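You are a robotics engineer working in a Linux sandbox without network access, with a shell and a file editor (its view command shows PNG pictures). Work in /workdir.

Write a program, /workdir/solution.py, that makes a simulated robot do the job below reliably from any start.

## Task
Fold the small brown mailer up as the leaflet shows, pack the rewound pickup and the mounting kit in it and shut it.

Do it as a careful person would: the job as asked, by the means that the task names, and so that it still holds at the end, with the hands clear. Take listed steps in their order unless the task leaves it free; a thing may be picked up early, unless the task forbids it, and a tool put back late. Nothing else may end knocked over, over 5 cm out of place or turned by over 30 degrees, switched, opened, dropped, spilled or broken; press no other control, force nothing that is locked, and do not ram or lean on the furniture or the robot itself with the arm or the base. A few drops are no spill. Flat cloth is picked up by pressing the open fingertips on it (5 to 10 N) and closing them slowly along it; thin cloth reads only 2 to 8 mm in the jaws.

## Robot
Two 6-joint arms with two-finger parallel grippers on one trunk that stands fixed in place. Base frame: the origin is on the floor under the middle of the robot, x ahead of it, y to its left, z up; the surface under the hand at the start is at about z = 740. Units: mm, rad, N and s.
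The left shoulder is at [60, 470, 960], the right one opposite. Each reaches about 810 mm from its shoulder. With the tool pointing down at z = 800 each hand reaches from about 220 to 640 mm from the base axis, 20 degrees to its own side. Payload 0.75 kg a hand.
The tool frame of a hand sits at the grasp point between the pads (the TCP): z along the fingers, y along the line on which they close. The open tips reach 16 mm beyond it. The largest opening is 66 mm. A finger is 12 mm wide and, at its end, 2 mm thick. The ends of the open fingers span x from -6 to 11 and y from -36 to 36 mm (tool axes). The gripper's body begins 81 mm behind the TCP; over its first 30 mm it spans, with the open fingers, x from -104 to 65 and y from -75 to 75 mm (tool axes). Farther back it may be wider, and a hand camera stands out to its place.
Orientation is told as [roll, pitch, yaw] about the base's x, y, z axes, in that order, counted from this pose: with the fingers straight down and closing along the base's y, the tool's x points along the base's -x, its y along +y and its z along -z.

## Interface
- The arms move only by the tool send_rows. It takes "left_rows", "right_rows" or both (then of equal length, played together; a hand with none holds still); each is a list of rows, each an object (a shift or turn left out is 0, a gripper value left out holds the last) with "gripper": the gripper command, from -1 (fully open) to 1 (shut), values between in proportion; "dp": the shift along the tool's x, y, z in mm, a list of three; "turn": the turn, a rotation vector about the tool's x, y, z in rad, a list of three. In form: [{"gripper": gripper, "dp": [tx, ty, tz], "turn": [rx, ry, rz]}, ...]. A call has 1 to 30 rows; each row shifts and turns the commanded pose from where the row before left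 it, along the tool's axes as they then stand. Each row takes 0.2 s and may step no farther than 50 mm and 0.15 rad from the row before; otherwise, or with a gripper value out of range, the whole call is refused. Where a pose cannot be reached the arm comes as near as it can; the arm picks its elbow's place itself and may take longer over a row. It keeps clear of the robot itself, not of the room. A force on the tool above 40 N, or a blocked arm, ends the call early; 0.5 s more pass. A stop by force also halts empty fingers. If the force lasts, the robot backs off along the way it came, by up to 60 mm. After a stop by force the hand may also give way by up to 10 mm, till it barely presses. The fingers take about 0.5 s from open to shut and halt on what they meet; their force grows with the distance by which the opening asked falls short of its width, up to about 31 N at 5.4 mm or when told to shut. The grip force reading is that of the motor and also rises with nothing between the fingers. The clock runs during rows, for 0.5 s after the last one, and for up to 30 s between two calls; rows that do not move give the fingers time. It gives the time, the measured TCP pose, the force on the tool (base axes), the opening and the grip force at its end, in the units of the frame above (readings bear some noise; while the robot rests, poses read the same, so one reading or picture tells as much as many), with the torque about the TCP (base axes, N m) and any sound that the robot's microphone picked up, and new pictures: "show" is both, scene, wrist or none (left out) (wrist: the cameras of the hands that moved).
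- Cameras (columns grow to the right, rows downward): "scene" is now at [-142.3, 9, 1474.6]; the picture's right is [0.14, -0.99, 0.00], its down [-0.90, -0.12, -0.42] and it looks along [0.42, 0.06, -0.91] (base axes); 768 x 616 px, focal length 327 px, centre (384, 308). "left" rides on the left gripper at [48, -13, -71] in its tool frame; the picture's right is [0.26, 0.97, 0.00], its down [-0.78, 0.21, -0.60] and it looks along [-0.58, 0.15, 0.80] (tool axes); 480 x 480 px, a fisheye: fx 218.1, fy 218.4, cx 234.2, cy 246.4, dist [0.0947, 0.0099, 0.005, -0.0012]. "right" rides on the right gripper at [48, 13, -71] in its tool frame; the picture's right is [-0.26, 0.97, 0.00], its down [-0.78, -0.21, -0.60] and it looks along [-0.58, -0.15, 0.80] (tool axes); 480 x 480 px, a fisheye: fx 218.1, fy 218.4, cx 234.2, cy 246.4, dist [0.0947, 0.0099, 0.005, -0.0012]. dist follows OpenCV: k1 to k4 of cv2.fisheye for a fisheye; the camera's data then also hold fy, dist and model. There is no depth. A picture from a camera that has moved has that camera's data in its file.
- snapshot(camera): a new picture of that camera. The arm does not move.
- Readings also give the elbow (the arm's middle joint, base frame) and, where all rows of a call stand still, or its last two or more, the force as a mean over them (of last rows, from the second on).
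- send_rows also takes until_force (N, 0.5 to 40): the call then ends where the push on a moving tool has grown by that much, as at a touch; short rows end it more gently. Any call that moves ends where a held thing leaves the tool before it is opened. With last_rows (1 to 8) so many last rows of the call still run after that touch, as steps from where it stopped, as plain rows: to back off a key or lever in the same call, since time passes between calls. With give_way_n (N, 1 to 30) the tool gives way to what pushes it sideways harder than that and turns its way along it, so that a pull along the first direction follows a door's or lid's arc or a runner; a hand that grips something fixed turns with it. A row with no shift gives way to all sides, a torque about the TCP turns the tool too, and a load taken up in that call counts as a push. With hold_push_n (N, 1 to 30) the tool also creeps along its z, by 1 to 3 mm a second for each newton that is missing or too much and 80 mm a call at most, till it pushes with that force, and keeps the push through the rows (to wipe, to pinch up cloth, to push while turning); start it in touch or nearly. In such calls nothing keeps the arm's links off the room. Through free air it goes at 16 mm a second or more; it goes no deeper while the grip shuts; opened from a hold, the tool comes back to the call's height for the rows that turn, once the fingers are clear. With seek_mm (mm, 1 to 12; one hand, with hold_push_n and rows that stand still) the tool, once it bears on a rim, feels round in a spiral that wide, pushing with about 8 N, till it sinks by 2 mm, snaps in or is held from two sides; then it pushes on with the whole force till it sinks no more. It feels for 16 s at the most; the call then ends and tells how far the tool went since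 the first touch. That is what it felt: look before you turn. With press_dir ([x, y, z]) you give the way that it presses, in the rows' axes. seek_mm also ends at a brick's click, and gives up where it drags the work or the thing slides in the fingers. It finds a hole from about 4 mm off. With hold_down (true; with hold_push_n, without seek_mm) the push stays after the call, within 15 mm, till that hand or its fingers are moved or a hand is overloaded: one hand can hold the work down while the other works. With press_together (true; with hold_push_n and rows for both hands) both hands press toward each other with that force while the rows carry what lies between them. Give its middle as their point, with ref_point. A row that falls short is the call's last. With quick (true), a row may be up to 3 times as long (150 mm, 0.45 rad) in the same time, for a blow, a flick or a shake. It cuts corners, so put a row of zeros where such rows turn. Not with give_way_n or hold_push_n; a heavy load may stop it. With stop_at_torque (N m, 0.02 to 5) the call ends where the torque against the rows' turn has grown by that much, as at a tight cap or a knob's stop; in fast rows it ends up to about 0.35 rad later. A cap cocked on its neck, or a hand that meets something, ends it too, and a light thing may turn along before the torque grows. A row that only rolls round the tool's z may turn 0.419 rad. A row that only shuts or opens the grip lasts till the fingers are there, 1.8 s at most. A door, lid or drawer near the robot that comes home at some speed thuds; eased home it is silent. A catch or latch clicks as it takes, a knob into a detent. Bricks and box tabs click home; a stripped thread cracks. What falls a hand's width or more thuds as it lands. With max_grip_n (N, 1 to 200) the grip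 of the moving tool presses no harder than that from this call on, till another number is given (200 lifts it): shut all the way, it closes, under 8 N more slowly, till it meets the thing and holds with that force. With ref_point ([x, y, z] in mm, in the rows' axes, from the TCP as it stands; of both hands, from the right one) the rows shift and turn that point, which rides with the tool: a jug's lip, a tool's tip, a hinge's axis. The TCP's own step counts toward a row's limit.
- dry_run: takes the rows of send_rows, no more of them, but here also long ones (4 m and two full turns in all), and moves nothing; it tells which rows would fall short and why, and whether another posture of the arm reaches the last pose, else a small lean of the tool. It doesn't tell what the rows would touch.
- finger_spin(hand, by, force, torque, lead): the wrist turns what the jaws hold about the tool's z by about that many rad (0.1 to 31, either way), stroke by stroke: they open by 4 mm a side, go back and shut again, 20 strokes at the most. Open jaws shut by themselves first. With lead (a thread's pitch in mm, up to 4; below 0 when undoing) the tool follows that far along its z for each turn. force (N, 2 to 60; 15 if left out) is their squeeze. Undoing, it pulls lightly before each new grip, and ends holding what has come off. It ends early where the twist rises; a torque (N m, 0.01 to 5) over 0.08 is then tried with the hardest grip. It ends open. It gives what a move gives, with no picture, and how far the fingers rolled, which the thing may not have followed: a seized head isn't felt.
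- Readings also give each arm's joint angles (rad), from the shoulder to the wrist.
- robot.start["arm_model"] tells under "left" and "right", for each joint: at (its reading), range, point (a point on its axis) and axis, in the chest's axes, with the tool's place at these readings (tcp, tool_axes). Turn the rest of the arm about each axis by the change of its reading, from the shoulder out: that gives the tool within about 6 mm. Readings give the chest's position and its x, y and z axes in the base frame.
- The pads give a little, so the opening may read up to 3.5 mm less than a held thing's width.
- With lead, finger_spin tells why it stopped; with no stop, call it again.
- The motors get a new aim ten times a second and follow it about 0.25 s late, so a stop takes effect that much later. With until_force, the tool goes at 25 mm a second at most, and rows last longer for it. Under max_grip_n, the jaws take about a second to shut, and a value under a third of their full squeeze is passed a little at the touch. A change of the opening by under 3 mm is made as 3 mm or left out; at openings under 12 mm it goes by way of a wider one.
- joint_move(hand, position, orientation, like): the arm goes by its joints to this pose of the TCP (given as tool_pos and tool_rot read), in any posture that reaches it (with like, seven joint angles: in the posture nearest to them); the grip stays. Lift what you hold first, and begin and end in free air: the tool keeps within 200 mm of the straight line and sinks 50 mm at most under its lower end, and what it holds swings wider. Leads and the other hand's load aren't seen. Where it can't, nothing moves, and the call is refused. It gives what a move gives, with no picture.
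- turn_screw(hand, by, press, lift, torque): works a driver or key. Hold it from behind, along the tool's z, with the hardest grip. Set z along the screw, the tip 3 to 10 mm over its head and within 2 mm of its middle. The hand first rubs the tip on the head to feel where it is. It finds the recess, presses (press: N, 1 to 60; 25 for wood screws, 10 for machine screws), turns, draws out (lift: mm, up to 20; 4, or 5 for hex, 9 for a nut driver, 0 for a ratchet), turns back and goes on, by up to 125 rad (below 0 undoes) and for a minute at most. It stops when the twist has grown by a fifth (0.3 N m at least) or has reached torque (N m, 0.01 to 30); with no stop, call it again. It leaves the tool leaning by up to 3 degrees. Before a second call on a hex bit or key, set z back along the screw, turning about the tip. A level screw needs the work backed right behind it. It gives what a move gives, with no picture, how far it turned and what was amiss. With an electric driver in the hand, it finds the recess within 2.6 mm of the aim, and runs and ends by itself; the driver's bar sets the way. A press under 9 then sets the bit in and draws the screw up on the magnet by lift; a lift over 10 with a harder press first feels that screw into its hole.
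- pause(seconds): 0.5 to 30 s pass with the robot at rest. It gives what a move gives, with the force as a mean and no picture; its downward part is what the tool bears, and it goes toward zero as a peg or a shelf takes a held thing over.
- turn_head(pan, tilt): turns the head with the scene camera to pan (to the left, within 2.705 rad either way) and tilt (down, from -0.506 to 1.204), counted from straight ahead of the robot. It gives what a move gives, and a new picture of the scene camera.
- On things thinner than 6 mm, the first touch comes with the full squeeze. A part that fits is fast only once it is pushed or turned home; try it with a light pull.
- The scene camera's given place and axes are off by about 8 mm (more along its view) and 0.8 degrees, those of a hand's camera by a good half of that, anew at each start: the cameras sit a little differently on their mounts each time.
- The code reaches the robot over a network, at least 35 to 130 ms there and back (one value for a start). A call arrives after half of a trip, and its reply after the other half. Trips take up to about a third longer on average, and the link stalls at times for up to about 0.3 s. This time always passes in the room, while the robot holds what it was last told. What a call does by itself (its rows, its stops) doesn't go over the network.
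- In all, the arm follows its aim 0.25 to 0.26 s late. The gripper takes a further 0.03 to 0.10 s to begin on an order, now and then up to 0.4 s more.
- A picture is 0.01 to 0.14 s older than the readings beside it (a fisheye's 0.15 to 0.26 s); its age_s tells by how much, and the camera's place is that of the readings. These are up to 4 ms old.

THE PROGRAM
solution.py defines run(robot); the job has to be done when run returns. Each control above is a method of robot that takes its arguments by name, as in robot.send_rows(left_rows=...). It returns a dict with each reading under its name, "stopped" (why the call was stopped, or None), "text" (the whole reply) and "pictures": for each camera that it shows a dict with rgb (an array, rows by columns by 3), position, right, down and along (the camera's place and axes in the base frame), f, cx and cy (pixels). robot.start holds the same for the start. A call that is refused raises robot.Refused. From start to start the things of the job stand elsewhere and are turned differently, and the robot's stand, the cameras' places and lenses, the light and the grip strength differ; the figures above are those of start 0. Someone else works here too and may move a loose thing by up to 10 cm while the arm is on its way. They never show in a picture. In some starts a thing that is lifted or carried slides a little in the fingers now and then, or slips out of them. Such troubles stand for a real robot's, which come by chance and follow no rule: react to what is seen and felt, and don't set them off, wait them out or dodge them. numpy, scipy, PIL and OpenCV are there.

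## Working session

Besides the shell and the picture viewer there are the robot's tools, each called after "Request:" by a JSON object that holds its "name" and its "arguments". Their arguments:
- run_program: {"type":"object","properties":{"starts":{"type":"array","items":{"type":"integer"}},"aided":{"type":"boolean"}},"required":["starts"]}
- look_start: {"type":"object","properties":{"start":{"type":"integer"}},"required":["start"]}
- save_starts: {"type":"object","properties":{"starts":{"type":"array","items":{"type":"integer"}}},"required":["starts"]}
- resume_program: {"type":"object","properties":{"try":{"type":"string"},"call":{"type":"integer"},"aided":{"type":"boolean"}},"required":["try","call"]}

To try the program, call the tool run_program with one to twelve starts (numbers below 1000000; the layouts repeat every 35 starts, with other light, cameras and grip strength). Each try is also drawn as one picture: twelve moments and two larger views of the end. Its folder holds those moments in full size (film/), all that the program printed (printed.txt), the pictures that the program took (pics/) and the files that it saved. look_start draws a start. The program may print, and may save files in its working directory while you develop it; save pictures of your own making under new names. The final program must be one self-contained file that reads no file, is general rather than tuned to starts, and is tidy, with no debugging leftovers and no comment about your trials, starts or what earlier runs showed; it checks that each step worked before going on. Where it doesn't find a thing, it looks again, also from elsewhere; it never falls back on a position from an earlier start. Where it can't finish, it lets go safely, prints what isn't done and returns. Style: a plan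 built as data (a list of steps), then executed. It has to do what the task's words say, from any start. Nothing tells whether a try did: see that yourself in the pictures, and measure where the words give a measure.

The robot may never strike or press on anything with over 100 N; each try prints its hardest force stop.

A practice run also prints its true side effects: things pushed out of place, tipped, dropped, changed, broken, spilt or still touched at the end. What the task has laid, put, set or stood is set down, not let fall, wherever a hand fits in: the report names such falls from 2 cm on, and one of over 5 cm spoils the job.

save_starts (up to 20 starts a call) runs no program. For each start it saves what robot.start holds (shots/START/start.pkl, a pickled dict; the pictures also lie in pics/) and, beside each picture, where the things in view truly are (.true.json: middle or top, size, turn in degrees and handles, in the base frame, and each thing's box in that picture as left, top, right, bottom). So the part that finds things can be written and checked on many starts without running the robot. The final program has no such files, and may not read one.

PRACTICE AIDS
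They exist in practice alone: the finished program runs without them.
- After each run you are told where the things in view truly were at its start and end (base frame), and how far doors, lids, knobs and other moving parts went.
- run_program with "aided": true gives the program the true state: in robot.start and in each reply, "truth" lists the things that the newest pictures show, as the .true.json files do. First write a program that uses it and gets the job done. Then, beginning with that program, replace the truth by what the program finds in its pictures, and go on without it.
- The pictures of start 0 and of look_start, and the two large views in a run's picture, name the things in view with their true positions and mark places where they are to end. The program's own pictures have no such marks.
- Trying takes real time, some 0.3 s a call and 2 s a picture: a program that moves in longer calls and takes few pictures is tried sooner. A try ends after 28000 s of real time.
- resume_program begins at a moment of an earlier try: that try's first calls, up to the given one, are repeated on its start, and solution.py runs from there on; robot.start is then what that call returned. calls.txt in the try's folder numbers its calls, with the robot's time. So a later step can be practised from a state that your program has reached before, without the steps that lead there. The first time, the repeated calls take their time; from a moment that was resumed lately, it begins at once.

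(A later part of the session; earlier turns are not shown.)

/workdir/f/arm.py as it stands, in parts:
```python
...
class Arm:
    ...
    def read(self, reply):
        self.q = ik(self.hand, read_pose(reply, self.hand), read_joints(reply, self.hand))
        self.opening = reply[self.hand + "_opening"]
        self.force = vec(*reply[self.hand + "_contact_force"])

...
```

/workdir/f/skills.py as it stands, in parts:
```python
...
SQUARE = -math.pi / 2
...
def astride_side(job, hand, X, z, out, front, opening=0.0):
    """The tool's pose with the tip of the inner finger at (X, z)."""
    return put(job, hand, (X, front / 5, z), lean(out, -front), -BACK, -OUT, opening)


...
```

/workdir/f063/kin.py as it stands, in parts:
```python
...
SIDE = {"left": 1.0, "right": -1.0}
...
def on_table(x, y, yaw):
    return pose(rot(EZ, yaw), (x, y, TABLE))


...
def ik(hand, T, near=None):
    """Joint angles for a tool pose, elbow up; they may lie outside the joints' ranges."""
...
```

```bash
cd /workdir; cat f/dev.py; cat f/model.py f/body.py
```

```text
import pickle, base64, sys, traceback


def short(n):
    return ''.join(w[0] for w in n.split()) if ' ' in n else n


def tname(n):
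    return n.replace('small brown mailer', '').replace(' wall', '').replace(' lid', ' ' if 'wing' in n else ' lid').replace(' flap', '').strip().replace('  ', ' ')


def true_box(truth):
    t = truth['']
    piv = {'front': (0, -51.5), 'back': (0, 51.5), 'left outer': (-83.2, 0), 'right outer': (83.2, 0)}
    A, B = [(0, 0)], [t['centre'][:2]]
    yaws = [math.radians(t['yaw'])]
    for n, p in piv.items():
        u = truth.get(n)
        if u and u['call'] == t['call']:
            A.append(p), B.append(u['pivot'][:2])
            yaws.append(yaws[0] + wrap(math.atan2(u['axis'][1], u['axis'][0]) - math.atan2(PANELS[n][2][1], PANELS[n][2][0]) - yaws[0]))
    R = rot(EZ, (yaws[0] + np.mean(yaws[1:] or yaws)) / 2)
    return pose(R, [*(np.array(B) - np.array(A) @ R[:2, :2].T).mean(0), 740])


I_ = lambda v: ' '.join('%.0f' % x for x in v)
RIGFUN = ('play', 'trace', 'follow', 'travel', 'relax', 'settle', 'wait', 'take', 'sync', 'shoot', 'look', 'where', 'inspect', 'spot', 'update')


class DevJob(Job):
    def __init__(self, robot):
        if STATE and robot.start.get('time', 1) > 0:
            pictures = {h: robot.snapshot(camera=h)['pictures'][h] for h in SIDE}
            robot.start.update(robot.pause(seconds=0.5), pictures=pictures)
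        Job.__init__(self, robot)
        self.log, self.out = [], open('out.txt', 'w')
        self.truth, self.calls, self.step, self.gauge, self.shown, self.moving = {}, 0, 0, np.eye(4), {}, ()
        self.see(robot.start)
        if STATE and robot.start.get('time', 1) > 0:
            d, arms, tr = min((pickle.loads(base64.b64decode(s)) for s in STATE), key=lambda s: sum(np.abs(s[1][h]['q'] - self.arms[h].q).sum() for h in SIDE))
            self.__dict__.update(d)
            for h in SIDE:
                self.arms[h].__dict__.update(arms[h])
            self.tracker.x, self.tracker.P = tr
            self.calls += 3
        inner = self.tracker.update

        def update(shots, tries=1, guesses=({},)):
            prior = self.tracker.state()
            share = inner(shots, tries, guesses)
            self.log.append(dict(kind='update', n=self.calls, prior=prior, post=self.tracker.state(), shots=[s.n for s in shots], tries=tries, guesses=guesses, share=share, step=self.step,
                                 truth=dict(self.truth), gauge=self.gauge))
            if '' in self.truth:
                if self.step in (0, 1, 2, 5, 6) and share > .55 and gap(self.box, true_box(self.truth))[0] < 30:
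                    self.gauge = self.box @ inv(true_box(self.truth))
                D = inv(self.gauge @ true_box(self.truth)) @ self.box
                sd = np.sqrt(np.diag(self.tracker.P))[FOLDS]
                bad = ['%s %.0f/%.0f~%.0f' % (short(n), self.fold(n), t['now'], sd[NAMES.index(n)]) for n, t in self.truth.items()
                       if n in NAMES and 'now' in t and t['call'] > self.calls - 4 and abs(self.fold(n) - t['now']) > 3.5]
                self.say('L %3d %s %s share %.2f off %.1f %.1f %.1f°' % (self.calls, self.where(), ''.join(s.name[0] for s in shots), share, *D[:2, 3], math.degrees(rotvec(D[:3, :3])[2])), *bad)
            else:
                self.say('L %3d %s share %.2f' % (self.calls, self.where(), share), I_(self.tracker.x[:3] * (1, 1, 57.3)), *['%s=%.0f' % (short(n), self.fold(n)) for n in NAMES if abs(self.fold(n)) > 5])
            return share
        self.tracker.update = update

    def where(self):
        f = sys._getframe(1)
        while f.f_code.co_name in RIGFUN:
            f = f.f_back
        return '%s:%d' % (f.f_code.co_name, f.f_lineno - f.f_code.co_firstlineno)

    def state(self):
        d = {k: v for k, v in self.__dict__.items() if k not in ('robot', 'arms', 'tracker', 'log', 'out', 'reply')}
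        return pickle.dumps((d, {h: a.__dict__ for h, a in self.arms.items()}, self.tracker.state()))

    def say(self, *a):
        print(*a, file=self.out, flush=True)

    def see(self, r):
        for t in r.get('truth') or []:
            self.truth[tname(t['name'])] = dict(t, call=self.calls)

    def play(self, commands, grips=None, *a, **k):
        self.moving = list(dict.fromkeys([*commands, *(grips or {})]))
        Job.play(self, commands, grips, *a, **k)

    def take(self, reply):
        Job.take(self, reply)
        self.calls += 1
        self.see(reply)
        d = {k: v for k, v in reply.items() if k not in ('pictures', 'truth')}
        d.update(kind='move', n=self.calls, step=self.step, where=self.where(), cmd={h: a.command.copy() for h, a in self.arms.items()}, box=self.box, truth=dict(self.truth), gauge=self.gauge,
                 goal={h: a.goal.copy() for h, a in self.arms.items()}, now={h: a.now() for h, a in self.arms.items()})
        self.log.append(d)
        extra = [l[:150] for l in reply['text'].split('\n') if not l.startswith(('left', 'right', 'chest', 'head', 'truth', 'time', 'stop'))]
        if reply['stopped'] or extra:
            self.say('!!', self.calls, self.where(), (reply['stopped'] or '')[:120], extra)
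        M = self.gauge @ true_box(self.truth) if '' in self.truth else self.box
        ang = {n: t['now'] for n, t in self.truth.items() if abs(t.get('now', 0) - self.shown.get(n, 0)) > 2.5}
        for h in self.moving[-1:] or ([None] if ang else []):
            self.shown.update(ang)
            s = '  %3d %s' % (self.calls, self.where())
            if h:
                a = self.arms[h]
                s += ' %s at %s err %s F %s op %.0f' % (h[0], I_(apply(inv(M) @ a.now(), TIP)), I_(M[:3, :3].T @ (apply(a.now(), TIP) - apply(a.goal, TIP))), I_(M[:3, :3].T @ a.force), a.opening)
            self.say(s, '|', *['%s=%.0f' % (short(k), v) for k, v in sorted(ang.items())], '|', I_(M[:2, 3]), '%.0f' % math.degrees(math.atan2(M[1, 0], M[0, 0])), self.truth.get('', {}).get('tilt') or '')
        self.moving = ()

    def shoot(self, *cameras):
        self.wait(0.6)
        shots = []
        for name in cameras:
            r = self.robot.snapshot(camera=name)
            self.calls += 1
            self.see(r)
            shots.append(Shot(name, r['pictures'][name], self.arms))
            shots[-1].n = self.calls
            self.log.append(dict(kind='shot', n=self.calls, step=self.step, where=self.where(), name=name, pic=r['pictures'][name], arms={h: dict(a.__dict__) for h, a in self.arms.items()},
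                                 x=self.tracker.x.copy(), truth=dict(self.truth), gauge=self.gauge))
        return shots

    def spot(self, shot, name, centre, reach, turn=math.pi / 2, floor=0.0):
        place, fit = Job.spot(self, shot, name, centre, reach, turn, floor)
        t = self.truth.get({'kit': 'mounting kit', 'pickup': 'rewound pickup', 'board': 'order board'}[name])
        self.log.append(dict(kind='spot', n=shot.n, name=name, args=(centre, reach, turn, floor), place=place, fit=fit, step=self.step))
        self.say('S %3d %s %s %s fit %.2f at %s' % (self.calls, self.where(), name, shot.name, fit, I_(place * (1, 1, 57.3))),
                 *(['off', I_(place[:2] - apply(self.gauge, t['centre'])[:2]), '%.0f' % math.degrees(wrap(2 * (place[2] - math.radians(t['yaw']))) / 2), 'age', self.calls - t['call']] if t else []))
        return place, fit


def run(robot):
    job = DevJob(robot)
    try:
        while job.step < min(len(PLAN), STOP):
            what, skill, *details = PLAN[job.step]
            job.say('--', job.step, what, 'from call', job.calls, 't', job.reply.get('time'))
            for job.attempt in range(ATTEMPTS):
                try:
                    skill(job, *details)
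                    break
                except (Setback, robot.Refused) as e:
                    job.say('XX', job.calls, str(e)[:200])
                    job.shoot('scene', 'left', 'right')
                    stand_down(job)
                    pickle.dump(job.log, open('log.pkl', 'wb'))
            else:
                job.say('XX GAVE UP')
                return
            job.step += 1
            job.log.append(dict(kind='state', call=job.calls, state=job.state(), step=job.step))
        job.shoot('scene')
        job.say('-- END', job.calls, 't', job.reply.get('time'), *['%s %s %s' % (n[-3:], I_(apply(inv(true_box(job.truth)), job.truth[n]['centre'])), job.truth[n]['tilt']) for n in ('mounting kit', 'rewound pickup') if n in job.truth])
    except Exception:
        job.say('XX CRASH', traceback.format_exc()[-600:])
    finally:
        pickle.dump(job.log, open('log.pkl', 'wb'))


# The blank in its own frame: origin under the base's middle, X to the right, Y toward the lid.
CARD = 3.0


def mirrored(half):
    return half + [(-x, y) for x, y in half[::-1]]


def cut_out():
    """name: (parent, point on the crease, crease axis, outline)."""
    notch = [(10 * math.cos(a), -110.3 + 10 * math.sin(a)) for a in np.radians([0, 30, 60])]
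    corner = [(47 + 19 * math.cos(a), 242.5 + 19 * math.sin(a)) for a in np.radians([0, 22, 45, 68, 90])]
    panels = {
        "base": (None, (0, 0), (1, 0), mirrored([(83.2, -51.5), (83.2, 51.5)])),
        "front": ("base", (0, -51.5), (-1, 0), mirrored(notch[::-1] + [(80, -110.3), (80, -51.5)])),
        "back": ("base", (0, 51.5), (1, 0), mirrored([(80, 51.5), (80, 110.4)])),
        "lid": ("back", (0, 110.4), (1, 0), mirrored([(72, 110.4), (72, 210.1)])),
        "tuck": ("lid", (0, 210.1), (1, 0), mirrored([(66, 210.1)] + corner)),
    }
    ear = [(80, 54.2), (122, 54.2), (126, 58), (126, 92), (102, 106.2), (80, 107.6)]
    wing = [(72, 113), (79, 113.6), (88, 118), (97, 124.5), (107, 135.5), (114, 145), (120.3, 155),
            (120.3, 185), (72, 202)]
    for side, s in (("left", -1), ("right", 1)):
        for name, parent, x, outline in (
                ("outer", "base", 83.2, [(83.2, -52.3), (141.6, -52.3), (141.6, 52.3), (83.2, 52.3)]),
                ("top", side + " outer", 142.3, [(141.6, -48.3), (149, -48.3), (149, 48.3), (141.6, 48.3)]),
                ("inner", side + " top", 149, [(149, -48.3), (205.7, -45.3), (205.7, 45.3), (149, 48.3)]),
                ("back ear", "back", 80, ear),
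                ("front ear", "front", 80, [(x, -y) for x, y in ear[::-1]]),
                ("wing", "lid", 72, wing)):
            panels[side + " " + name] = (parent, (s * x, 0), (0, -s), [(s * x, y) for x, y in outline[::s]])
    return panels


PANELS = cut_out()


def hull_boxes(hand, opening):
    """The gripper as boxes in the tool frame: (low corner, high corner)."""
    y = 13 * -SIDE[hand]
    boxes = [((-36, -75, -111), (18, 75, -81)), ((-30, -32, -215), (26, 32, -111)), ((-104, -22, -140), (-30, 22, -94)),
             ((18, y - 11, -100), (65, y + 11, -68))]
    for s in (-1, 1):
        for h0, h1 in ((0, 8), (8, 20), (20, 35), (35, 55), (55, 75), (75, 97)):
            h = (h0 + h1) / 2
            ys = sorted((s * opening / 2, s * (opening / 2 + min(1.5 + .44 * h, 40))))
            boxes.append(((-2.6 - .13 * h, ys[0], 16 - h1), (8.4 + .2 * h, ys[1], 16 - h0)))
    return np.array(boxes, float)


def hull_corners(hand):
    return np.array([corner for box in hull_boxes(hand, 66)[:4] for corner in itertools.product(*box.T)])


def frames(M, folds):
    """Where each panel of the flat blank lies, for its creases' angles in degrees."""
    F = {}
    for (name, (parent, point, axis, _)), angle in zip(PANELS.items(), folds):
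        p, R = vec(*point, CARD / 2), rot(vec(*axis, 0), math.radians(angle))
        F[name] = F[parent] @ pose(R, p - R @ p) if parent else M
    return np.array(list(F.values()))
```

```bash
cd /workdir; cat fd.py | head -60; cat rs.py; cat t8.py | head -40; cat f/kin.py | sed -n 1,120p
```

```text
import pickle, json, glob, os, sys, time
for _f in ('kin','cam','model','body','arm','track','job'): exec(compile(open('/workdir/f/%s.py'%_f).read(),_f+'.py','exec'))
_s=open('/workdir/dev.py').read()
exec('\n'.join(l for l in _s.split('\n') if not l.startswith('exec(')))
def tname(n): return n.replace('small brown mailer', '').replace(' wall', '').replace(' lid', ' ' if 'wing' in n else ' lid').replace(' flap', '').strip().replace('  ', ' ')
def short(n): return ''.join(w[0] for w in n.split()) if ' ' in n else n
def place_of(M): return vec(M[0,3],M[1,3],math.atan2(M[1,0],M[0,0]))
def draw(K,s,S=1,x=None):
    x=K.x if x is None else x
    im=s.rgb;r=Rim(s,K.camera(s,x),K.frames(x),1.5 if s.name=='scene' else 3);o=np.zeros(2)
    if s.name=='scene':
        o=s.project(apply(on_table(*x[:3]),(0,30,30)),K.camera(s,x)).astype(int)-96;im=im[o[1]:o[1]+192,o[0]:o[0]+192];S*=2.5
    im=cv2.resize(im,None,fx=S,fy=S,interpolation=cv2.INTER_CUBIC).copy()
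    for u,st in zip(r.uv,r.strength.max(1,initial=0)): cv2.circle(im,tuple(np.int32((u-o+.5)*S)),1,(0,255,0) if st>1.2 else (255,0,255),-1)
    return im
import sys,re,glob
# one line per roll_side attempt: (tip X,z : outer/top/inner) along the way
import pickle,numpy as np
exec(open('/workdir/fd.py').read())
for run in sorted(glob.glob('/workdir/runs/%s_*'%sys.argv[1])):
    log=[d for d in pickle.load(open(run+'/log.pkl','rb')) if d['kind']=='move' and d['step'] in (16,20)]
    rows=[];cur=None
    for d in log:
        h='left' if d['step']==16 else 'right'; w=d['where'].split(':')[0]
        if w not in ('crease_top','work_side','seat_side','press_side'):
            if w!='recover': cur=None
            continue
        t=d['truth']; a='%.0f/%.0f'%(t[h+' top']['now'],t[h+' inner']['now'])
        if t[h+' outer']['now']<80: a='(%s)'%a
        if cur is None: cur=[run[-2:],h[0],str(d['n'])]; rows.append(cur)
        if w!='work_side' and (len(cur)==3 or w[0]!=last): cur.append(w[0].upper()); last=w[0]
        if a!=cur[-1]: cur.append(a)
        if 'click' in d['text']: cur.append('CLICK')
    seen=set()
    for r in rows:
        if len(sys.argv)>2 or r[1] not in seen or r[3]=='P': print(' '.join(r))
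        seen.add(r[1])
exec(open('/workdir/fd.py').read())
r=math.radians
for run in sorted(glob.glob('/workdir/runs/063_*')):
    log=[d for d in pickle.load(open(run+'/log.pkl','rb')) if d['kind']=='move' and d['step'] in (16,20)]
    last=None;out=[];ph=None
    for d in log:
        h='left' if d['step']==16 else 'right'; t=d['truth']; a,b,c=[t[h+p]['now'] for p in (' outer',' top',' inner')]
        if a+b+c<262: continue
        X=83.2+59.1*math.cos(r(a))+6.7*math.cos(r(a+b))+60*math.cos(r(a+b+c)); z=1.5+59.1*math.sin(r(a))+6.7*math.sin(r(a+b))+60*math.sin(r(a+b+c))
        s='%.1f,%.1f'%(X,z)
        if h!=ph: out.append('\n  '+h[0]); ph=h
        if s!=last or 'click' in d['text']: out.append('%s%.0f[%s]%s'%(d['where'][0],d[h+'_opening'],s,'CLICK' if 'click' in d['text'] else ''))
        last=s
    print(run[-2:],' '.join(out))
import itertools
import math
import re
from collections import namedtuple

import cv2
import numpy as np

TABLE = 740.0
SIDE = {"left": 1.0, "right": -1.0}
UPPER = math.hypot(60.0, 300.0)
CRANK = math.atan2(60.0, 300.0)
FOREARM = 300.0
HAND = 199.8
LOW = np.array([-3.054, -1.815, 0.035, -3.054, -1.832, -3.054])
HIGH = np.array([3.054, 1.221, 3.106, 3.054, 2.199, 3.054])
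EX, EY, EZ = np.eye(3)


def vec(*a):
    return np.array(a, float)


def unit(v):
    v = np.asarray(v, float)
    return v / (np.linalg.norm(v) + 1e-12)


def rot(axis, angle=1.0):
    return cv2.Rodrigues(np.asarray(axis, float) * angle)[0]


def rotvec(R):
    v = vec(R[2, 1] - R[1, 2], R[0, 2] - R[2, 0], R[1, 0] - R[0, 1]) / 2
    s, c = np.linalg.norm(v), (np.trace(R) - 1) / 2
    if s < 1e-6 and c < 0:
        return cv2.Rodrigues(R)[0].ravel()
    return v * (math.atan2(s, c) / s) if s > 1e-12 else v


def pose(R=None, p=None):
    T = np.eye(4)
    if R is not None:
        T[:3, :3] = R
    if p is not None:
        T[:3, 3] = p
    return T


def inv(T):
    return pose(T[:3, :3].T, -T[:3, :3].T @ T[:3, 3])


def apply(T, p):
    return np.asarray(p, float) @ T[:3, :3].T + T[:3, 3]


def moved(T, shift):
    return pose(T[:3, :3], T[:3, 3] + shift)


def on_table(x, y, yaw):
    return pose(rot(EZ, yaw), (x, y, TABLE))


def wrap(a):
    return (a + math.pi) % (2 * math.pi) - math.pi


def read_pose(reply, hand):
    r, p, y = reply[hand + "_tool_rot"]
    R = rot(EZ, y) @ rot(EY, p) @ rot(EX, r) @ np.diag([-1.0, 1.0, -1.0])
    return pose(R, reply[hand + "_tool_pos"])


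def read_joints(reply, hand):
    q = np.delete(np.array(reply[hand + "_joint angles"], float), 2)
    q[[0, 3, 5]] *= -SIDE[hand]
    return q


def shoulder(hand):
    return vec(60.0, 470.0 * SIDE[hand], 960.0)


def chain(hand, q):
    """The tool's pose, and each joint's axis and a point on it."""
    R1 = rot(EZ, q[0])
    s = shoulder(hand)
    elbow = s + R1 @ vec(math.sin(q[1] + CRANK), 0, math.cos(q[1] + CRANK)) * UPPER
    R3 = R1 @ rot(EY, q[1] + q[2])
    wrist = elbow + R3[:, 2] * FOREARM
    R4 = R3 @ rot(EZ, q[3])
    R = R4 @ rot(EY, q[4]) @ rot(EZ, q[5])
    axes = np.array([EZ, R1[:, 1], R1[:, 1], R3[:, 2], R4[:, 1], R[:, 2]])
    return pose(R, wrist + R[:, 2] * HAND), axes, np.array([s, s, elbow, wrist, wrist, wrist])


def fk(hand, q):
    return chain(hand, q)[0]


def jacobian(hand, q):
    T, axes, points = chain(hand, q)
    return np.vstack([np.cross(axes, T[:3, 3] - points).T, axes.T])


def ik(hand, T, near=None):
    """Joint angles for a tool pose, elbow up; they may lie outside the joints' ranges."""
    w = T[:3, 3] - T[:3, 2] * HAND - shoulder(hand)
    r, d = math.hypot(w[0], w[1]), np.linalg.norm(w)
    bend = math.acos(np.clip((d * d - UPPER ** 2 - FOREARM ** 2) / (2 * UPPER * FOREARM), -1, 1))
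    lean = math.atan2(r, w[2]) - math.atan2(FOREARM * math.sin(bend), UPPER + FOREARM * math.cos(bend))
    q = np.zeros(6)
    q[:3] = math.atan2(w[1], w[0]), lean - CRANK, bend + CRANK
    M = (rot(EZ, q[0]) @ rot(EY, q[1] + q[2])).T @ T[:3, :3]
    q[3:] = math.atan2(M[1, 2], M[0, 2]), math.acos(np.clip(M[2, 2], -1, 1)), math.atan2(M[2, 1], -M[2, 0])
    if near is not None:
        q[5] = near[5] + wrap(q[5] - near[5])
    return q
```

```bash
cd /workdir; python3 rs.py 063 all; diff f063/skills.py f/skills.py
```

```text
35 l 369 C (-1/25) (5/31) (4/29) 4/29 5/29 43/40 60/42 69/35 90/26 (50/26) S (50/26) (74/34) (70/34) (64/32) 68/33 86/37 96/52 96/65 95/66 81/85 70/104 81/100 CLICK 81/99
35 r 463 C (-1/24) (4/28) (3/26) 3/26 15/28 67/28 71/33 76/28 98/25 (56/26) S (56/26) (78/32) (76/32) (73/32) 74/32 92/37 98/50 98/62 81/84 80/99 CLICK 81/99 81/98
37 l 396 C (3/25) (8/30) (8/29) 8/29 16/31 43/43 57/45 64/39 83/27 (46/26) S (46/26) (72/38) (67/36) (63/34) 64/35 84/40 94/51 95/66 95/67 81/84 71/102 80/100 CLICK 80/99
37 r 491 C (-0/28) (5/34) (4/34) 4/33 12/39 29/52 43/55 57/48 73/37 (40/29) S (40/29) (64/45) (56/41) 57/40 72/46 91/55 98/62 84/79 78/90 70/109 70/108 74/106 75/104
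37 r 522 P 76/103 82/98 CLICK 85/94
39 l 347 C (3/24) (8/29) (8/28) 8/28 13/28 41/41 56/43 68/37 79/27 (45/26) S (45/26) (70/38) (68/38) (62/35) 65/34 82/40 95/49 97/64 96/64 83/81 71/102 80/100 CLICK 80/99
39 r 441 C (-1/24) (4/27) (3/26) 3/26 18/30 51/38 63/40 73/31 97/25 (55/26) S (55/26) (77/32) (77/33) (71/32) 74/31 90/37 98/50 98/62 87/76 77/91 76/105 79/100 80/99
41 l 361 C (0/35) (4/40) (4/38) 3/37 15/40 69/40 74/36 87/32 94/32 (55/35) S (55/35) (71/43) (68/42) (63/41) 64/41 81/48 92/57 94/68 79/89 80/88 77/92 70/109 81/99 CLICK 82/98
41 r 459 C (0/36) (4/39) 3/38 16/50 23/72 24/76 27/74 (13/43) S (13/43) (25/88) (24/85) 21/75 22/82 24/101 25/120 30/133 32/132 40/128 55/122 59/120 52/118 (31/75)
41 r 514 S (30/73) (34/84) (33/82) (31/74) 31/77 40/95 42/107 48/123 49/124 53/123 60/120 51/119 (32/75)
41 r 532 P (32/73) (34/87) (32/73)
41 r 565 S (32/73) (34/82) (32/76) 32/76 39/96 43/108 47/118 48/122 49/124 56/121 60/120 52/118 (33/74)
43 l 401 C (0/34) (5/40) (4/38) 4/37 11/44 25/65 52/50 60/48 67/41 (38/35) S (38/35) (59/54) (57/52) (51/48) 52/48 69/57 82/66 93/69 92/70 82/83 72/100 80/101 CLICK 79/100
43 r 495 C (-1/29) (4/32) (3/30) 3/30 21/34 59/37 68/37 84/30 98/30 (57/30) S (57/30) (76/36) (74/36) (66/35) 69/35 86/39 98/50 98/62 88/75 80/87 70/108 78/91 (58/56)
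43 r 524 P (58/56) (61/59) (57/63) (55/65) (55/56)
43 r 557 S (55/56) (59/56) (58/56) 58/56 69/63 76/76 83/84 82/86 77/93 69/108 76/104 79/100 80/100
43 r 575 P 80/99 CLICK 82/97 85/94 86/94
45 l 479 C (2/26) (7/30) (6/28) 6/28 16/30 67/30 71/33 75/30 95/27 (54/27) S (54/27) (78/35) (73/35) (67/33) 72/33 88/40 94/54 95/67 79/88 81/100 CLICK 81/100 81/98
45 r 574 C (-1/26) (3/27) 3/27 20/31 60/31 72/32 82/27 98/27 (58/27) S (58/27) (79/34) (76/34) (69/32) 69/30 89/36 98/46 98/60 91/70 86/77 85/79 81/86 79/88 84/83 (59/48)
45 r 629 S (58/48) (63/49) (64/50) (58/48) 59/48 74/56 82/68 89/76
45 r 666 S (58/48) (64/50) (58/48) 58/48 74/56 83/68 88/76 88/77 73/98 72/102 70/109 78/101 80/100 CLICK 80/99
48 l 359 C (0/35) (5/42) (4/38) 3/37 10/37 28/63 41/60 45/56 65/46 (35/36) S (35/36) (55/56) (53/54) (49/51) 50/51 65/66 77/72 89/75 88/76 76/93 69/110 69/109 72/108 70/109
48 l 390 P (45/64) (49/70) (47/72) (46/64)
48 l 441 S (46/64) (49/66) (47/66) (46/64) 46/64 56/76 63/89 69/95 71/98 72/102 69/110 71/109 70/109
48 l 488 S (45/65) (48/66) (47/66) (46/65) 46/65 57/75 65/87 69/95 71/98 72/102 71/109 70/109
49 l 360 C (0/36) (4/40) (4/38) 3/38 13/40 50/49 66/40 71/37 93/37 (53/37) S (53/37) (68/45) (68/44) (60/42) 63/43 79/49 88/62 93/69 91/71 77/91 68/108 80/100 CLICK 80/99
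49 r 455 C (-0/26) (3/27) (2/27) 3/27 17/27 80/28 83/27 97/27 (57/27) S (57/27) (82/35) (76/34) (70/33) 71/32 91/37 98/49 99/61 98/62
49 r 503 S (58/34) (75/39) (72/38) (64/37) 68/37 85/43 97/53 98/62
49 r 540 S (58/35) (74/40) (72/40) (63/38) 67/38 85/48 94/55 98/62
50 l 347 C (0/35) (4/38) (3/36) 3/36 15/38 73/38 72/36 82/36 94/36 (55/36) S (55/36) (71/44) (68/43) (63/41) 68/43 82/51 90/61 95/67 92/70 77/91 80/100 CLICK 81/99 81/98
50 r 443 C (-1/24) (4/27) 4/27 14/31 45/37 60/40 75/32 91/26 (52/26) S (52/26) (76/34) (74/34) (68/33) 70/33 89/37 98/48 98/62 86/78 79/87 81/99 CLICK 81/98
51 l 373 C (0/36) (5/43) (4/42) 3/39 11/47 21/71 37/64 41/60 58/50 (31/37) S (31/37) (50/61) (48/58) (45/56) 47/57 58/66 74/73 85/77 87/78 76/93 69/107 73/107 73/106
51 l 402 P 73/106 80/99 CLICK 84/95
51 r 476 C (-0/29) (4/32) 4/32 15/41 34/54 47/54 53/49 72/36 (40/30) S (40/30) (64/46) (62/45) (55/41) 56/39 72/48 90/54 98/62
51 r 524 S (56/34) (71/39) (70/39) (62/37) 64/37 82/42 97/50 98/62
51 r 561 S (58/35) (71/39) (70/39) (64/38) 64/37 82/42 96/52 98/62
54 l 346 C (0/35) (5/42) (4/40) 4/38 9/42 24/66 37/64 44/59 71/42 (38/36) S (38/36) (58/54) (57/53) (52/50) 55/52 69/59 81/70 91/72 91/73 81/85 70/104 69/110 73/100 (48/59)
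54 l 417 S (47/58) (52/62) (50/62) (47/59) 47/58 59/68 70/85 72/89 74/92 73/97 69/109 72/109 70/109
54 l 437 P (46/64) (50/68) (49/69) (48/71) (47/64)
54 l 475 S (47/64) (49/64) (47/64) 47/64 58/72 66/84 71/92 73/95 72/101 69/108 73/107 73/106
54 l 495 P 73/106 79/100 81/98 CLICK 84/95 85/95
54 r 569 C (-0/30) (4/33) (3/31) 3/31 15/35 43/48 53/49 64/41 79/31 (44/31) S (44/31) (69/44) (64/43) (60/42) 62/42 79/47 95/55 98/62 83/81 75/95 70/109 75/96 (53/57)
79 l 363 C (-0/25) (5/31) (4/30) 4/29 4/28 46/28 78/28 84/28 94/28 (55/26) S (55/26) (73/32) (74/33) (71/32) (76/34) 75/44 93/61 97/64 91/72
79 l 430 S (56/41) (67/46) (61/44) 63/45 76/51 87/63 93/69 91/72 70/106 70/108 71/109 70/109
79 l 450 P 70/108 69/109 70/108
79 l 488 S 70/107 70/108 70/110 70/109
79 l 506 P 70/108 69/109 70/108
79 r 580 C (1/37) (4/41) (4/40) 3/39 13/47 20/74 21/80 23/78 31/70 (15/42) S (15/42) (29/83) (28/81) 25/71 26/78 25/106 28/120 29/132 34/130 46/125 48/125 53/123 60/120 52/119 (30/75)
79 r 635 S (29/72) (32/82) (30/77) 31/81 37/93 39/113 46/122 47/123 49/124 53/123 59/121 55/116 (31/74)
79 r 677 S (31/72) (33/82) (33/81) (31/72) 32/75 37/90 43/108 47/117 48/121 48/124 56/121 57/121 60/120 52/118 (32/74)
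492,493c492,493
<     """Raises the side with the shut fingers and presses their back on it, which sets the upper of its two folds."""
<     P = lambda X, z, out: astride_side(job, hand, X, z, out, 0)
---
>     """Raises the side with the shut fingers and irons the upper of its two folds with their backs."""
>     P = lambda X, z, out, front=0: astride_side(job, hand, X, z, out, front)
495,501c495,509
<     X = 89.2 + 59.1 * cos(outer) + 6.7 * cos(top) + 59 * cos(inner)
<     z = max(59.1 * sin(outer) + 6.7 * sin(top) + 59 * sin(inner) - 23.5, 8)
<     job.travel(hand, P(X + 30, z + 40, 40), grip=1)
<     job.follow(hand, [P(X, z, 40)])
<     job.follow(hand, [P(185, 13, 43), P(152, 19, 47), P(141, 42, 47), P(119, 62, 47)], step=7)
<     work_side(job, hand, [(X, z, out, 0, 0) for X, z, out in ((100, 68, 50), (84, 72, 56), (76, 68, 58), (68, 62, 58), (64, 58, 58))])
<     job.relax(hand, -EZ * 14)
---
>     if outer < 30:
>         X = 89.2 + 59.1 * cos(outer) + 6.7 * cos(top) + 59 * cos(inner)
>         z = max(59.1 * sin(outer) + 6.7 * sin(top) + 59 * sin(inner) - 23.5, 8)
>         job.travel(hand, P(X + 30, z + 40, 40), grip=1)
>         job.follow(hand, [P(X, z, 40)])
>         job.follow(hand, [P(185, 13, 43), P(152, 19, 47), P(141, 38, 47)], step=7)
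>     else:
>         job.travel(hand, P(165, 70, 42), grip=1)
>         job.follow(hand, [P(145, 34, 42)])
>     job.follow(hand, [P(118, 48, 38), P(102, 52, 15, 20), P(99, 54, -12, 40)], step=7)
>     job.follow(hand, [P(95, 54, -12, 40)], step=1.5, push=own(job, hand, vec(-11, 0, -11)))
>     job.wait(4)
>     job.follow(hand, [P(97, 54, -12, 40), P(91, 55, 15, 15), P(88, 57, 50), P(88, 68, 56)], step=5)
>     job.follow(hand, [P(78, 68, 58), P(66, 64, 58)], step=3, push=own(job, hand, vec(-4, 0, -9)))
>     job.relax(hand, -EZ * 18)
507c515
<     """Takes the side between the jaws, stands it up and closes it, which brings its tab to the slot."""
---
>     """Takes the side between the jaws, closes it, and strokes it downward till its tab clicks into the slot."""
510,516c518,528
<     work_side(job, hand, [(92, 62, 35, 0, 40), (75, 66, 35, 3, 40), (62, 68, 32, 6, 38), (57, 62, 24, 10, 32),
<                           (62, 52, 14, 14, 26), (65, 40, 8, 20, 24), (65, 25, 0, 26, 24), (66, 15, -3, 26, 22),
<                           (70, 13, -3, 26, 17), (73, 11, -3, 26, 12)])
<     if not job.clicks:
<         job.follow(hand, [P(74, 8, -3, 26, 7)], step=1, grip=jaws(7), ramp=True, rest=3)
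<     job.play({}, {hand: jaws(24)}, rest=1)
<     job.follow(hand, [P(67, 14, 0, 26, 24), P(67, 80, 0, 26, 24)], step=10)
---
>     work_side(job, hand, [(92, 62, 35, 0, 40), (75, 66, 35, 3, 40), (62, 68, 32, 6, 38), (55, 62, 24, 10, 36),
>                           (53, 50, 14, 14, 36), (53, 35, 6, 20, 36), (53, 17, 0, 26, 36)])
>     for squeeze in (10, 14, 7):
>         job.follow(hand, [P(72, 17, -2, 26, 14)], step=5, grip=jaws(14), ramp=True)
>         job.follow(hand, [P(76, 17, -2, 26, 9)], step=1, grip=1, rest=4, max_grip_n=squeeze)
>         if not job.clicks:
>             job.follow(hand, [P(77, 8, -2, 26, 9)], step=2, push=-EZ * 16, rest=3)
>         job.follow(hand, [P(70, 17, -2, 26, 20)], step=5, grip=jaws(20), max_grip_n=200)
>         if job.clicks:
>             break
>     job.follow(hand, [P(68, 80, 0, 26, 24)], step=10, grip=jaws(24))
```

```bash
cd /workdir; cat > t10.py <<'E'
exec(open('/workdir/fd.py').read())
exec(open('/workdir/f/skills.py').read())
class J: pass
job=J(); job.box=on_table(392,18,SQUARE)
for hand in SIDE:
    print(hand)
    for w in [(185,13,43,0),(141,38,47,0),(118,48,38,0),(102,52,15,20),(99,54,-12,40),(95,54,-12,40),(91,55,15,15),(88,57,50,0),(88,68,56,0),(66,64,58,0),(91,55,20,25),(88,57,45,15),(112,95,35,0),(53,17,0,26)]:
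        T=astride_side(job,hand,*w); print(w, np.round(ik(hand,T),2))
E
python3 t10.py
```

```text
left
(185, 13, 43, 0) [-0.34  0.59  2.07 -1.36  0.72  0.84]
(141, 38, 47, 0) [-0.43  0.57  2.03 -1.43  0.74  0.79]
(118, 48, 38, 0) [-0.54  0.52  1.94 -1.12  0.62  0.39]
(102, 52, 15, 20) [-0.84  0.46  1.91  0.24  0.36 -1.09]
(99, 54, -12, 40) [-1.09  0.64  1.69  0.96  0.92 -1.66]
(95, 54, -12, 40) [-1.1   0.65  1.67  0.96  0.93 -1.65]
(91, 55, 15, 15) [-0.82  0.49  1.82  0.03  0.47 -0.88]
(88, 57, 50, 0) [-0.54  0.58  1.94 -1.48  0.72  0.71]
(88, 68, 56, 0) [-0.5   0.58  1.97 -1.6   0.81  0.83]
(66, 64, 58, 0) [-0.54  0.63  1.92 -1.67  0.82  0.86]
(91, 55, 20, 25) [-0.86  0.45  1.97  0.52  0.2  -1.42]
(88, 57, 45, 15) [-0.64  0.49  2.07 -1.89  0.46  1.02]
(112, 95, 35, 0) [-0.57  0.41  1.89 -0.87  0.68  0.08]
(53, 17, 0, 26) [-1.02  0.71  1.57  0.61  0.71 -1.46]
right
(185, 13, 43, 0) [ 0.44  0.61  2.01  1.39  0.68 -0.78]
(141, 38, 47, 0) [ 0.51  0.6   1.96  1.45  0.7  -0.72]
(118, 48, 38, 0) [ 0.62  0.56  1.85  1.09  0.6  -0.28]
(102, 52, 15, 20) [ 0.89  0.52  1.78 -0.26  0.42  1.16]
(99, 54, -12, 40) [ 1.13  0.72  1.53 -0.91  0.99  1.59]
(95, 54, -12, 40) [ 1.13  0.73  1.51 -0.9   1.    1.59]
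(91, 55, 15, 15) [ 0.88  0.55  1.69 -0.07  0.53  0.97]
(88, 57, 50, 0) [ 0.61  0.61  1.85  1.48  0.68 -0.63]
(88, 68, 56, 0) [ 0.58  0.62  1.89  1.62  0.77 -0.77]
(66, 64, 58, 0) [ 0.62  0.67  1.84  1.68  0.77 -0.8 ]
(91, 55, 20, 25) [ 0.91  0.51  1.85 -0.5   0.27  1.45]
(88, 57, 45, 15) [ 0.71  0.54  1.98  1.88  0.41 -0.94]
(112, 95, 35, 0) [0.65 0.46 1.8  0.84 0.67 0.03]
(53, 17, 0, 26) [ 1.06  0.79  1.4  -0.56  0.8   1.43]
```

```bash
cd /workdir; ./mk -r 059_start36 16 -s 17
```

```text
resume 059_start36 367
```

Request:
{"name": "resume_program", "arguments": {"try": "059_start36", "call": 367, "aided": true}}

```text
start 36: the program ran to its end; ended at 907 s after 147 calls; force stops 1, the hardest at 42 N; side effects: parcel goods was pushed out of place; picture: runs/064_start36/film.png
truly, at the start (base frame, mm): small brown mailer middle [354.0, 240.0, 741.0], turned -105.0 degrees; rewound pickup middle [405.0, -15.0, 756.0], turned 164.0 degrees; small brown mailer inside top [358.0, 239.0, 743.0], turned -105.0 degrees; mounting kit middle [383.0, -94.0, 756.0], turned 164.0 degrees; order board middle [393.0, -57.0, 744.0], turned 164.0 degrees; small brown mailer right inner wall middle [308.0, 68.0, 741.0], turned to -0.0 degrees (shut 90.0, open 0.0); small brown mailer right wall top middle [316.0, 99.0, 741.0], turned to -0.0 degrees (shut 90.0, open 0.0); small brown mailer right back ear middle [404.0, 121.0, 741.0], turned to 0.0 degrees (shut 90.0, open 0.0); small brown mailer right outer wall middle [325.0, 131.0, 741.0], turned to -0.0 degrees (shut 90.0, open 0.0); small brown mailer right lid wing middle [485.0, 108.0, 741.0], turned to 0.0 degrees (shut 90.0, open 0.0); small brown mailer right front ear middle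 [251.0, 162.0, 741.0], turned to -0.0 degrees (shut 90.0, open 0.0); small brown mailer left inner wall middle [400.0, 412.0, 741.0], turned to -0.0 degrees (shut 90.0, open 0.0); small brown mailer left wall top middle [391.0, 381.0, 741.0], turned to -0.0 degrees (shut 90.0, open 0.0); small brown mailer left outer wall middle [383.0, 349.0, 741.0], turned to -0.0 degrees (shut 90.0, open 0.0); small brown mailer left back ear middle [457.0, 318.0, 741.0], turned to 0.0 degrees (shut 90.0, open 0.0); small brown mailer left front ear middle [303.0, 359.0, 741.0], turned to -0.0 degrees (shut 90.0, open 0.0)
truly, at the end (base frame, mm): small brown mailer middle [378.0, 31.0, 741.0], turned -88.0 degrees; rewound pickup middle [396.0, -298.0, 756.0], turned 156.0 degrees; small brown mailer inside top [382.0, 31.0, 743.0], turned -88.0 degrees; mounting kit middle [362.0, -378.0, 756.0], turned 162.0 degrees; small brown mailer left inner wall middle [374.0, 122.0, 805.0], turned to 68.9 degrees (shut 90.0, open 0.0); small brown mailer left wall top middle [373.0, 149.0, 793.0], turned to 38.0 degrees (shut 90.0, open 0.0); small brown mailer left front ear middle [342.0, 111.0, 772.0], turned to 85.2 degrees (shut 90.0, open 0.0); small brown mailer right wall top middle [384.0, -115.0, 742.0], turned to 0.4 degrees (shut 90.0, open 0.0); small brown mailer right outer wall middle [383.0, -82.0, 741.0], turned to -0.0 degrees (shut 90.0, open 0.0); small brown mailer right inner wall middle [385.0, -147.0, 742.0], turned to 0.1 degrees (shut 90.0, open 0.0); small brown mailer left outer wall middle [374.0, 132.0, 765.0], turned to 53.8 degrees (shut 90.0, open 0.0); small brown mailer right back ear middle [443.0, -68.0, 769.0], turned to -12.8 degrees (shut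 90.0, open 0.0); small brown mailer right front ear middle [322.0, -73.0, 769.0], turned to -13.6 degrees (shut 90.0, open 0.0); small brown mailer left back ear middle [408.0, 114.0, 773.0], turned to 84.9 degrees (shut 90.0, open 0.0); small brown mailer right lid wing middle [449.0, -60.0, 850.0], turned to -0.1 degrees (shut 90.0, open 0.0); small brown mailer left lid wing middle [441.0, 127.0, 850.0], turned to 1.4 degrees (shut 90.0, open 0.0)
truly, parts that move: small brown mailer right inner wall turns from 90 (shut) to 0 (open) degrees: -0 at the start, -0 to 0.1 on the way, 0.1 at the end; small brown mailer right wall top turns from 90 (shut) to 0 (open) degrees: -0 at the start, -0 to 0.9 on the way, 0.4 at the end; small brown mailer right back ear turns from 90 (shut) to 0 (open) degrees: 0 at the start, -13.1 to 0 on the way, -12.8 at the end; small brown mailer right outer wall turns from 90 (shut) to 0 (open) degrees: -0 at the start, -0 to 0.5 on the way, -0 at the end; small brown mailer right lid wing turns from 90 (shut) to 0 (open) degrees: 0 at the start, -0.1 to 0 on the way, -0.1 at the end; small brown mailer right front ear turns from 90 (shut) to 0 (open) degrees: -0 at the start, -13.6 to -0 on the way, -13.6 at the end; small brown mailer left inner wall turns from 90 (shut) to 0 (open) degrees: -0 at the start, -0 to 116 on the way, 68.9 at the end; small brown mailer left wall top turns from 90 (shut) to 0 (open) degrees: -0 at the start, -0 to 73.4 on the way, 38 at the end
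```

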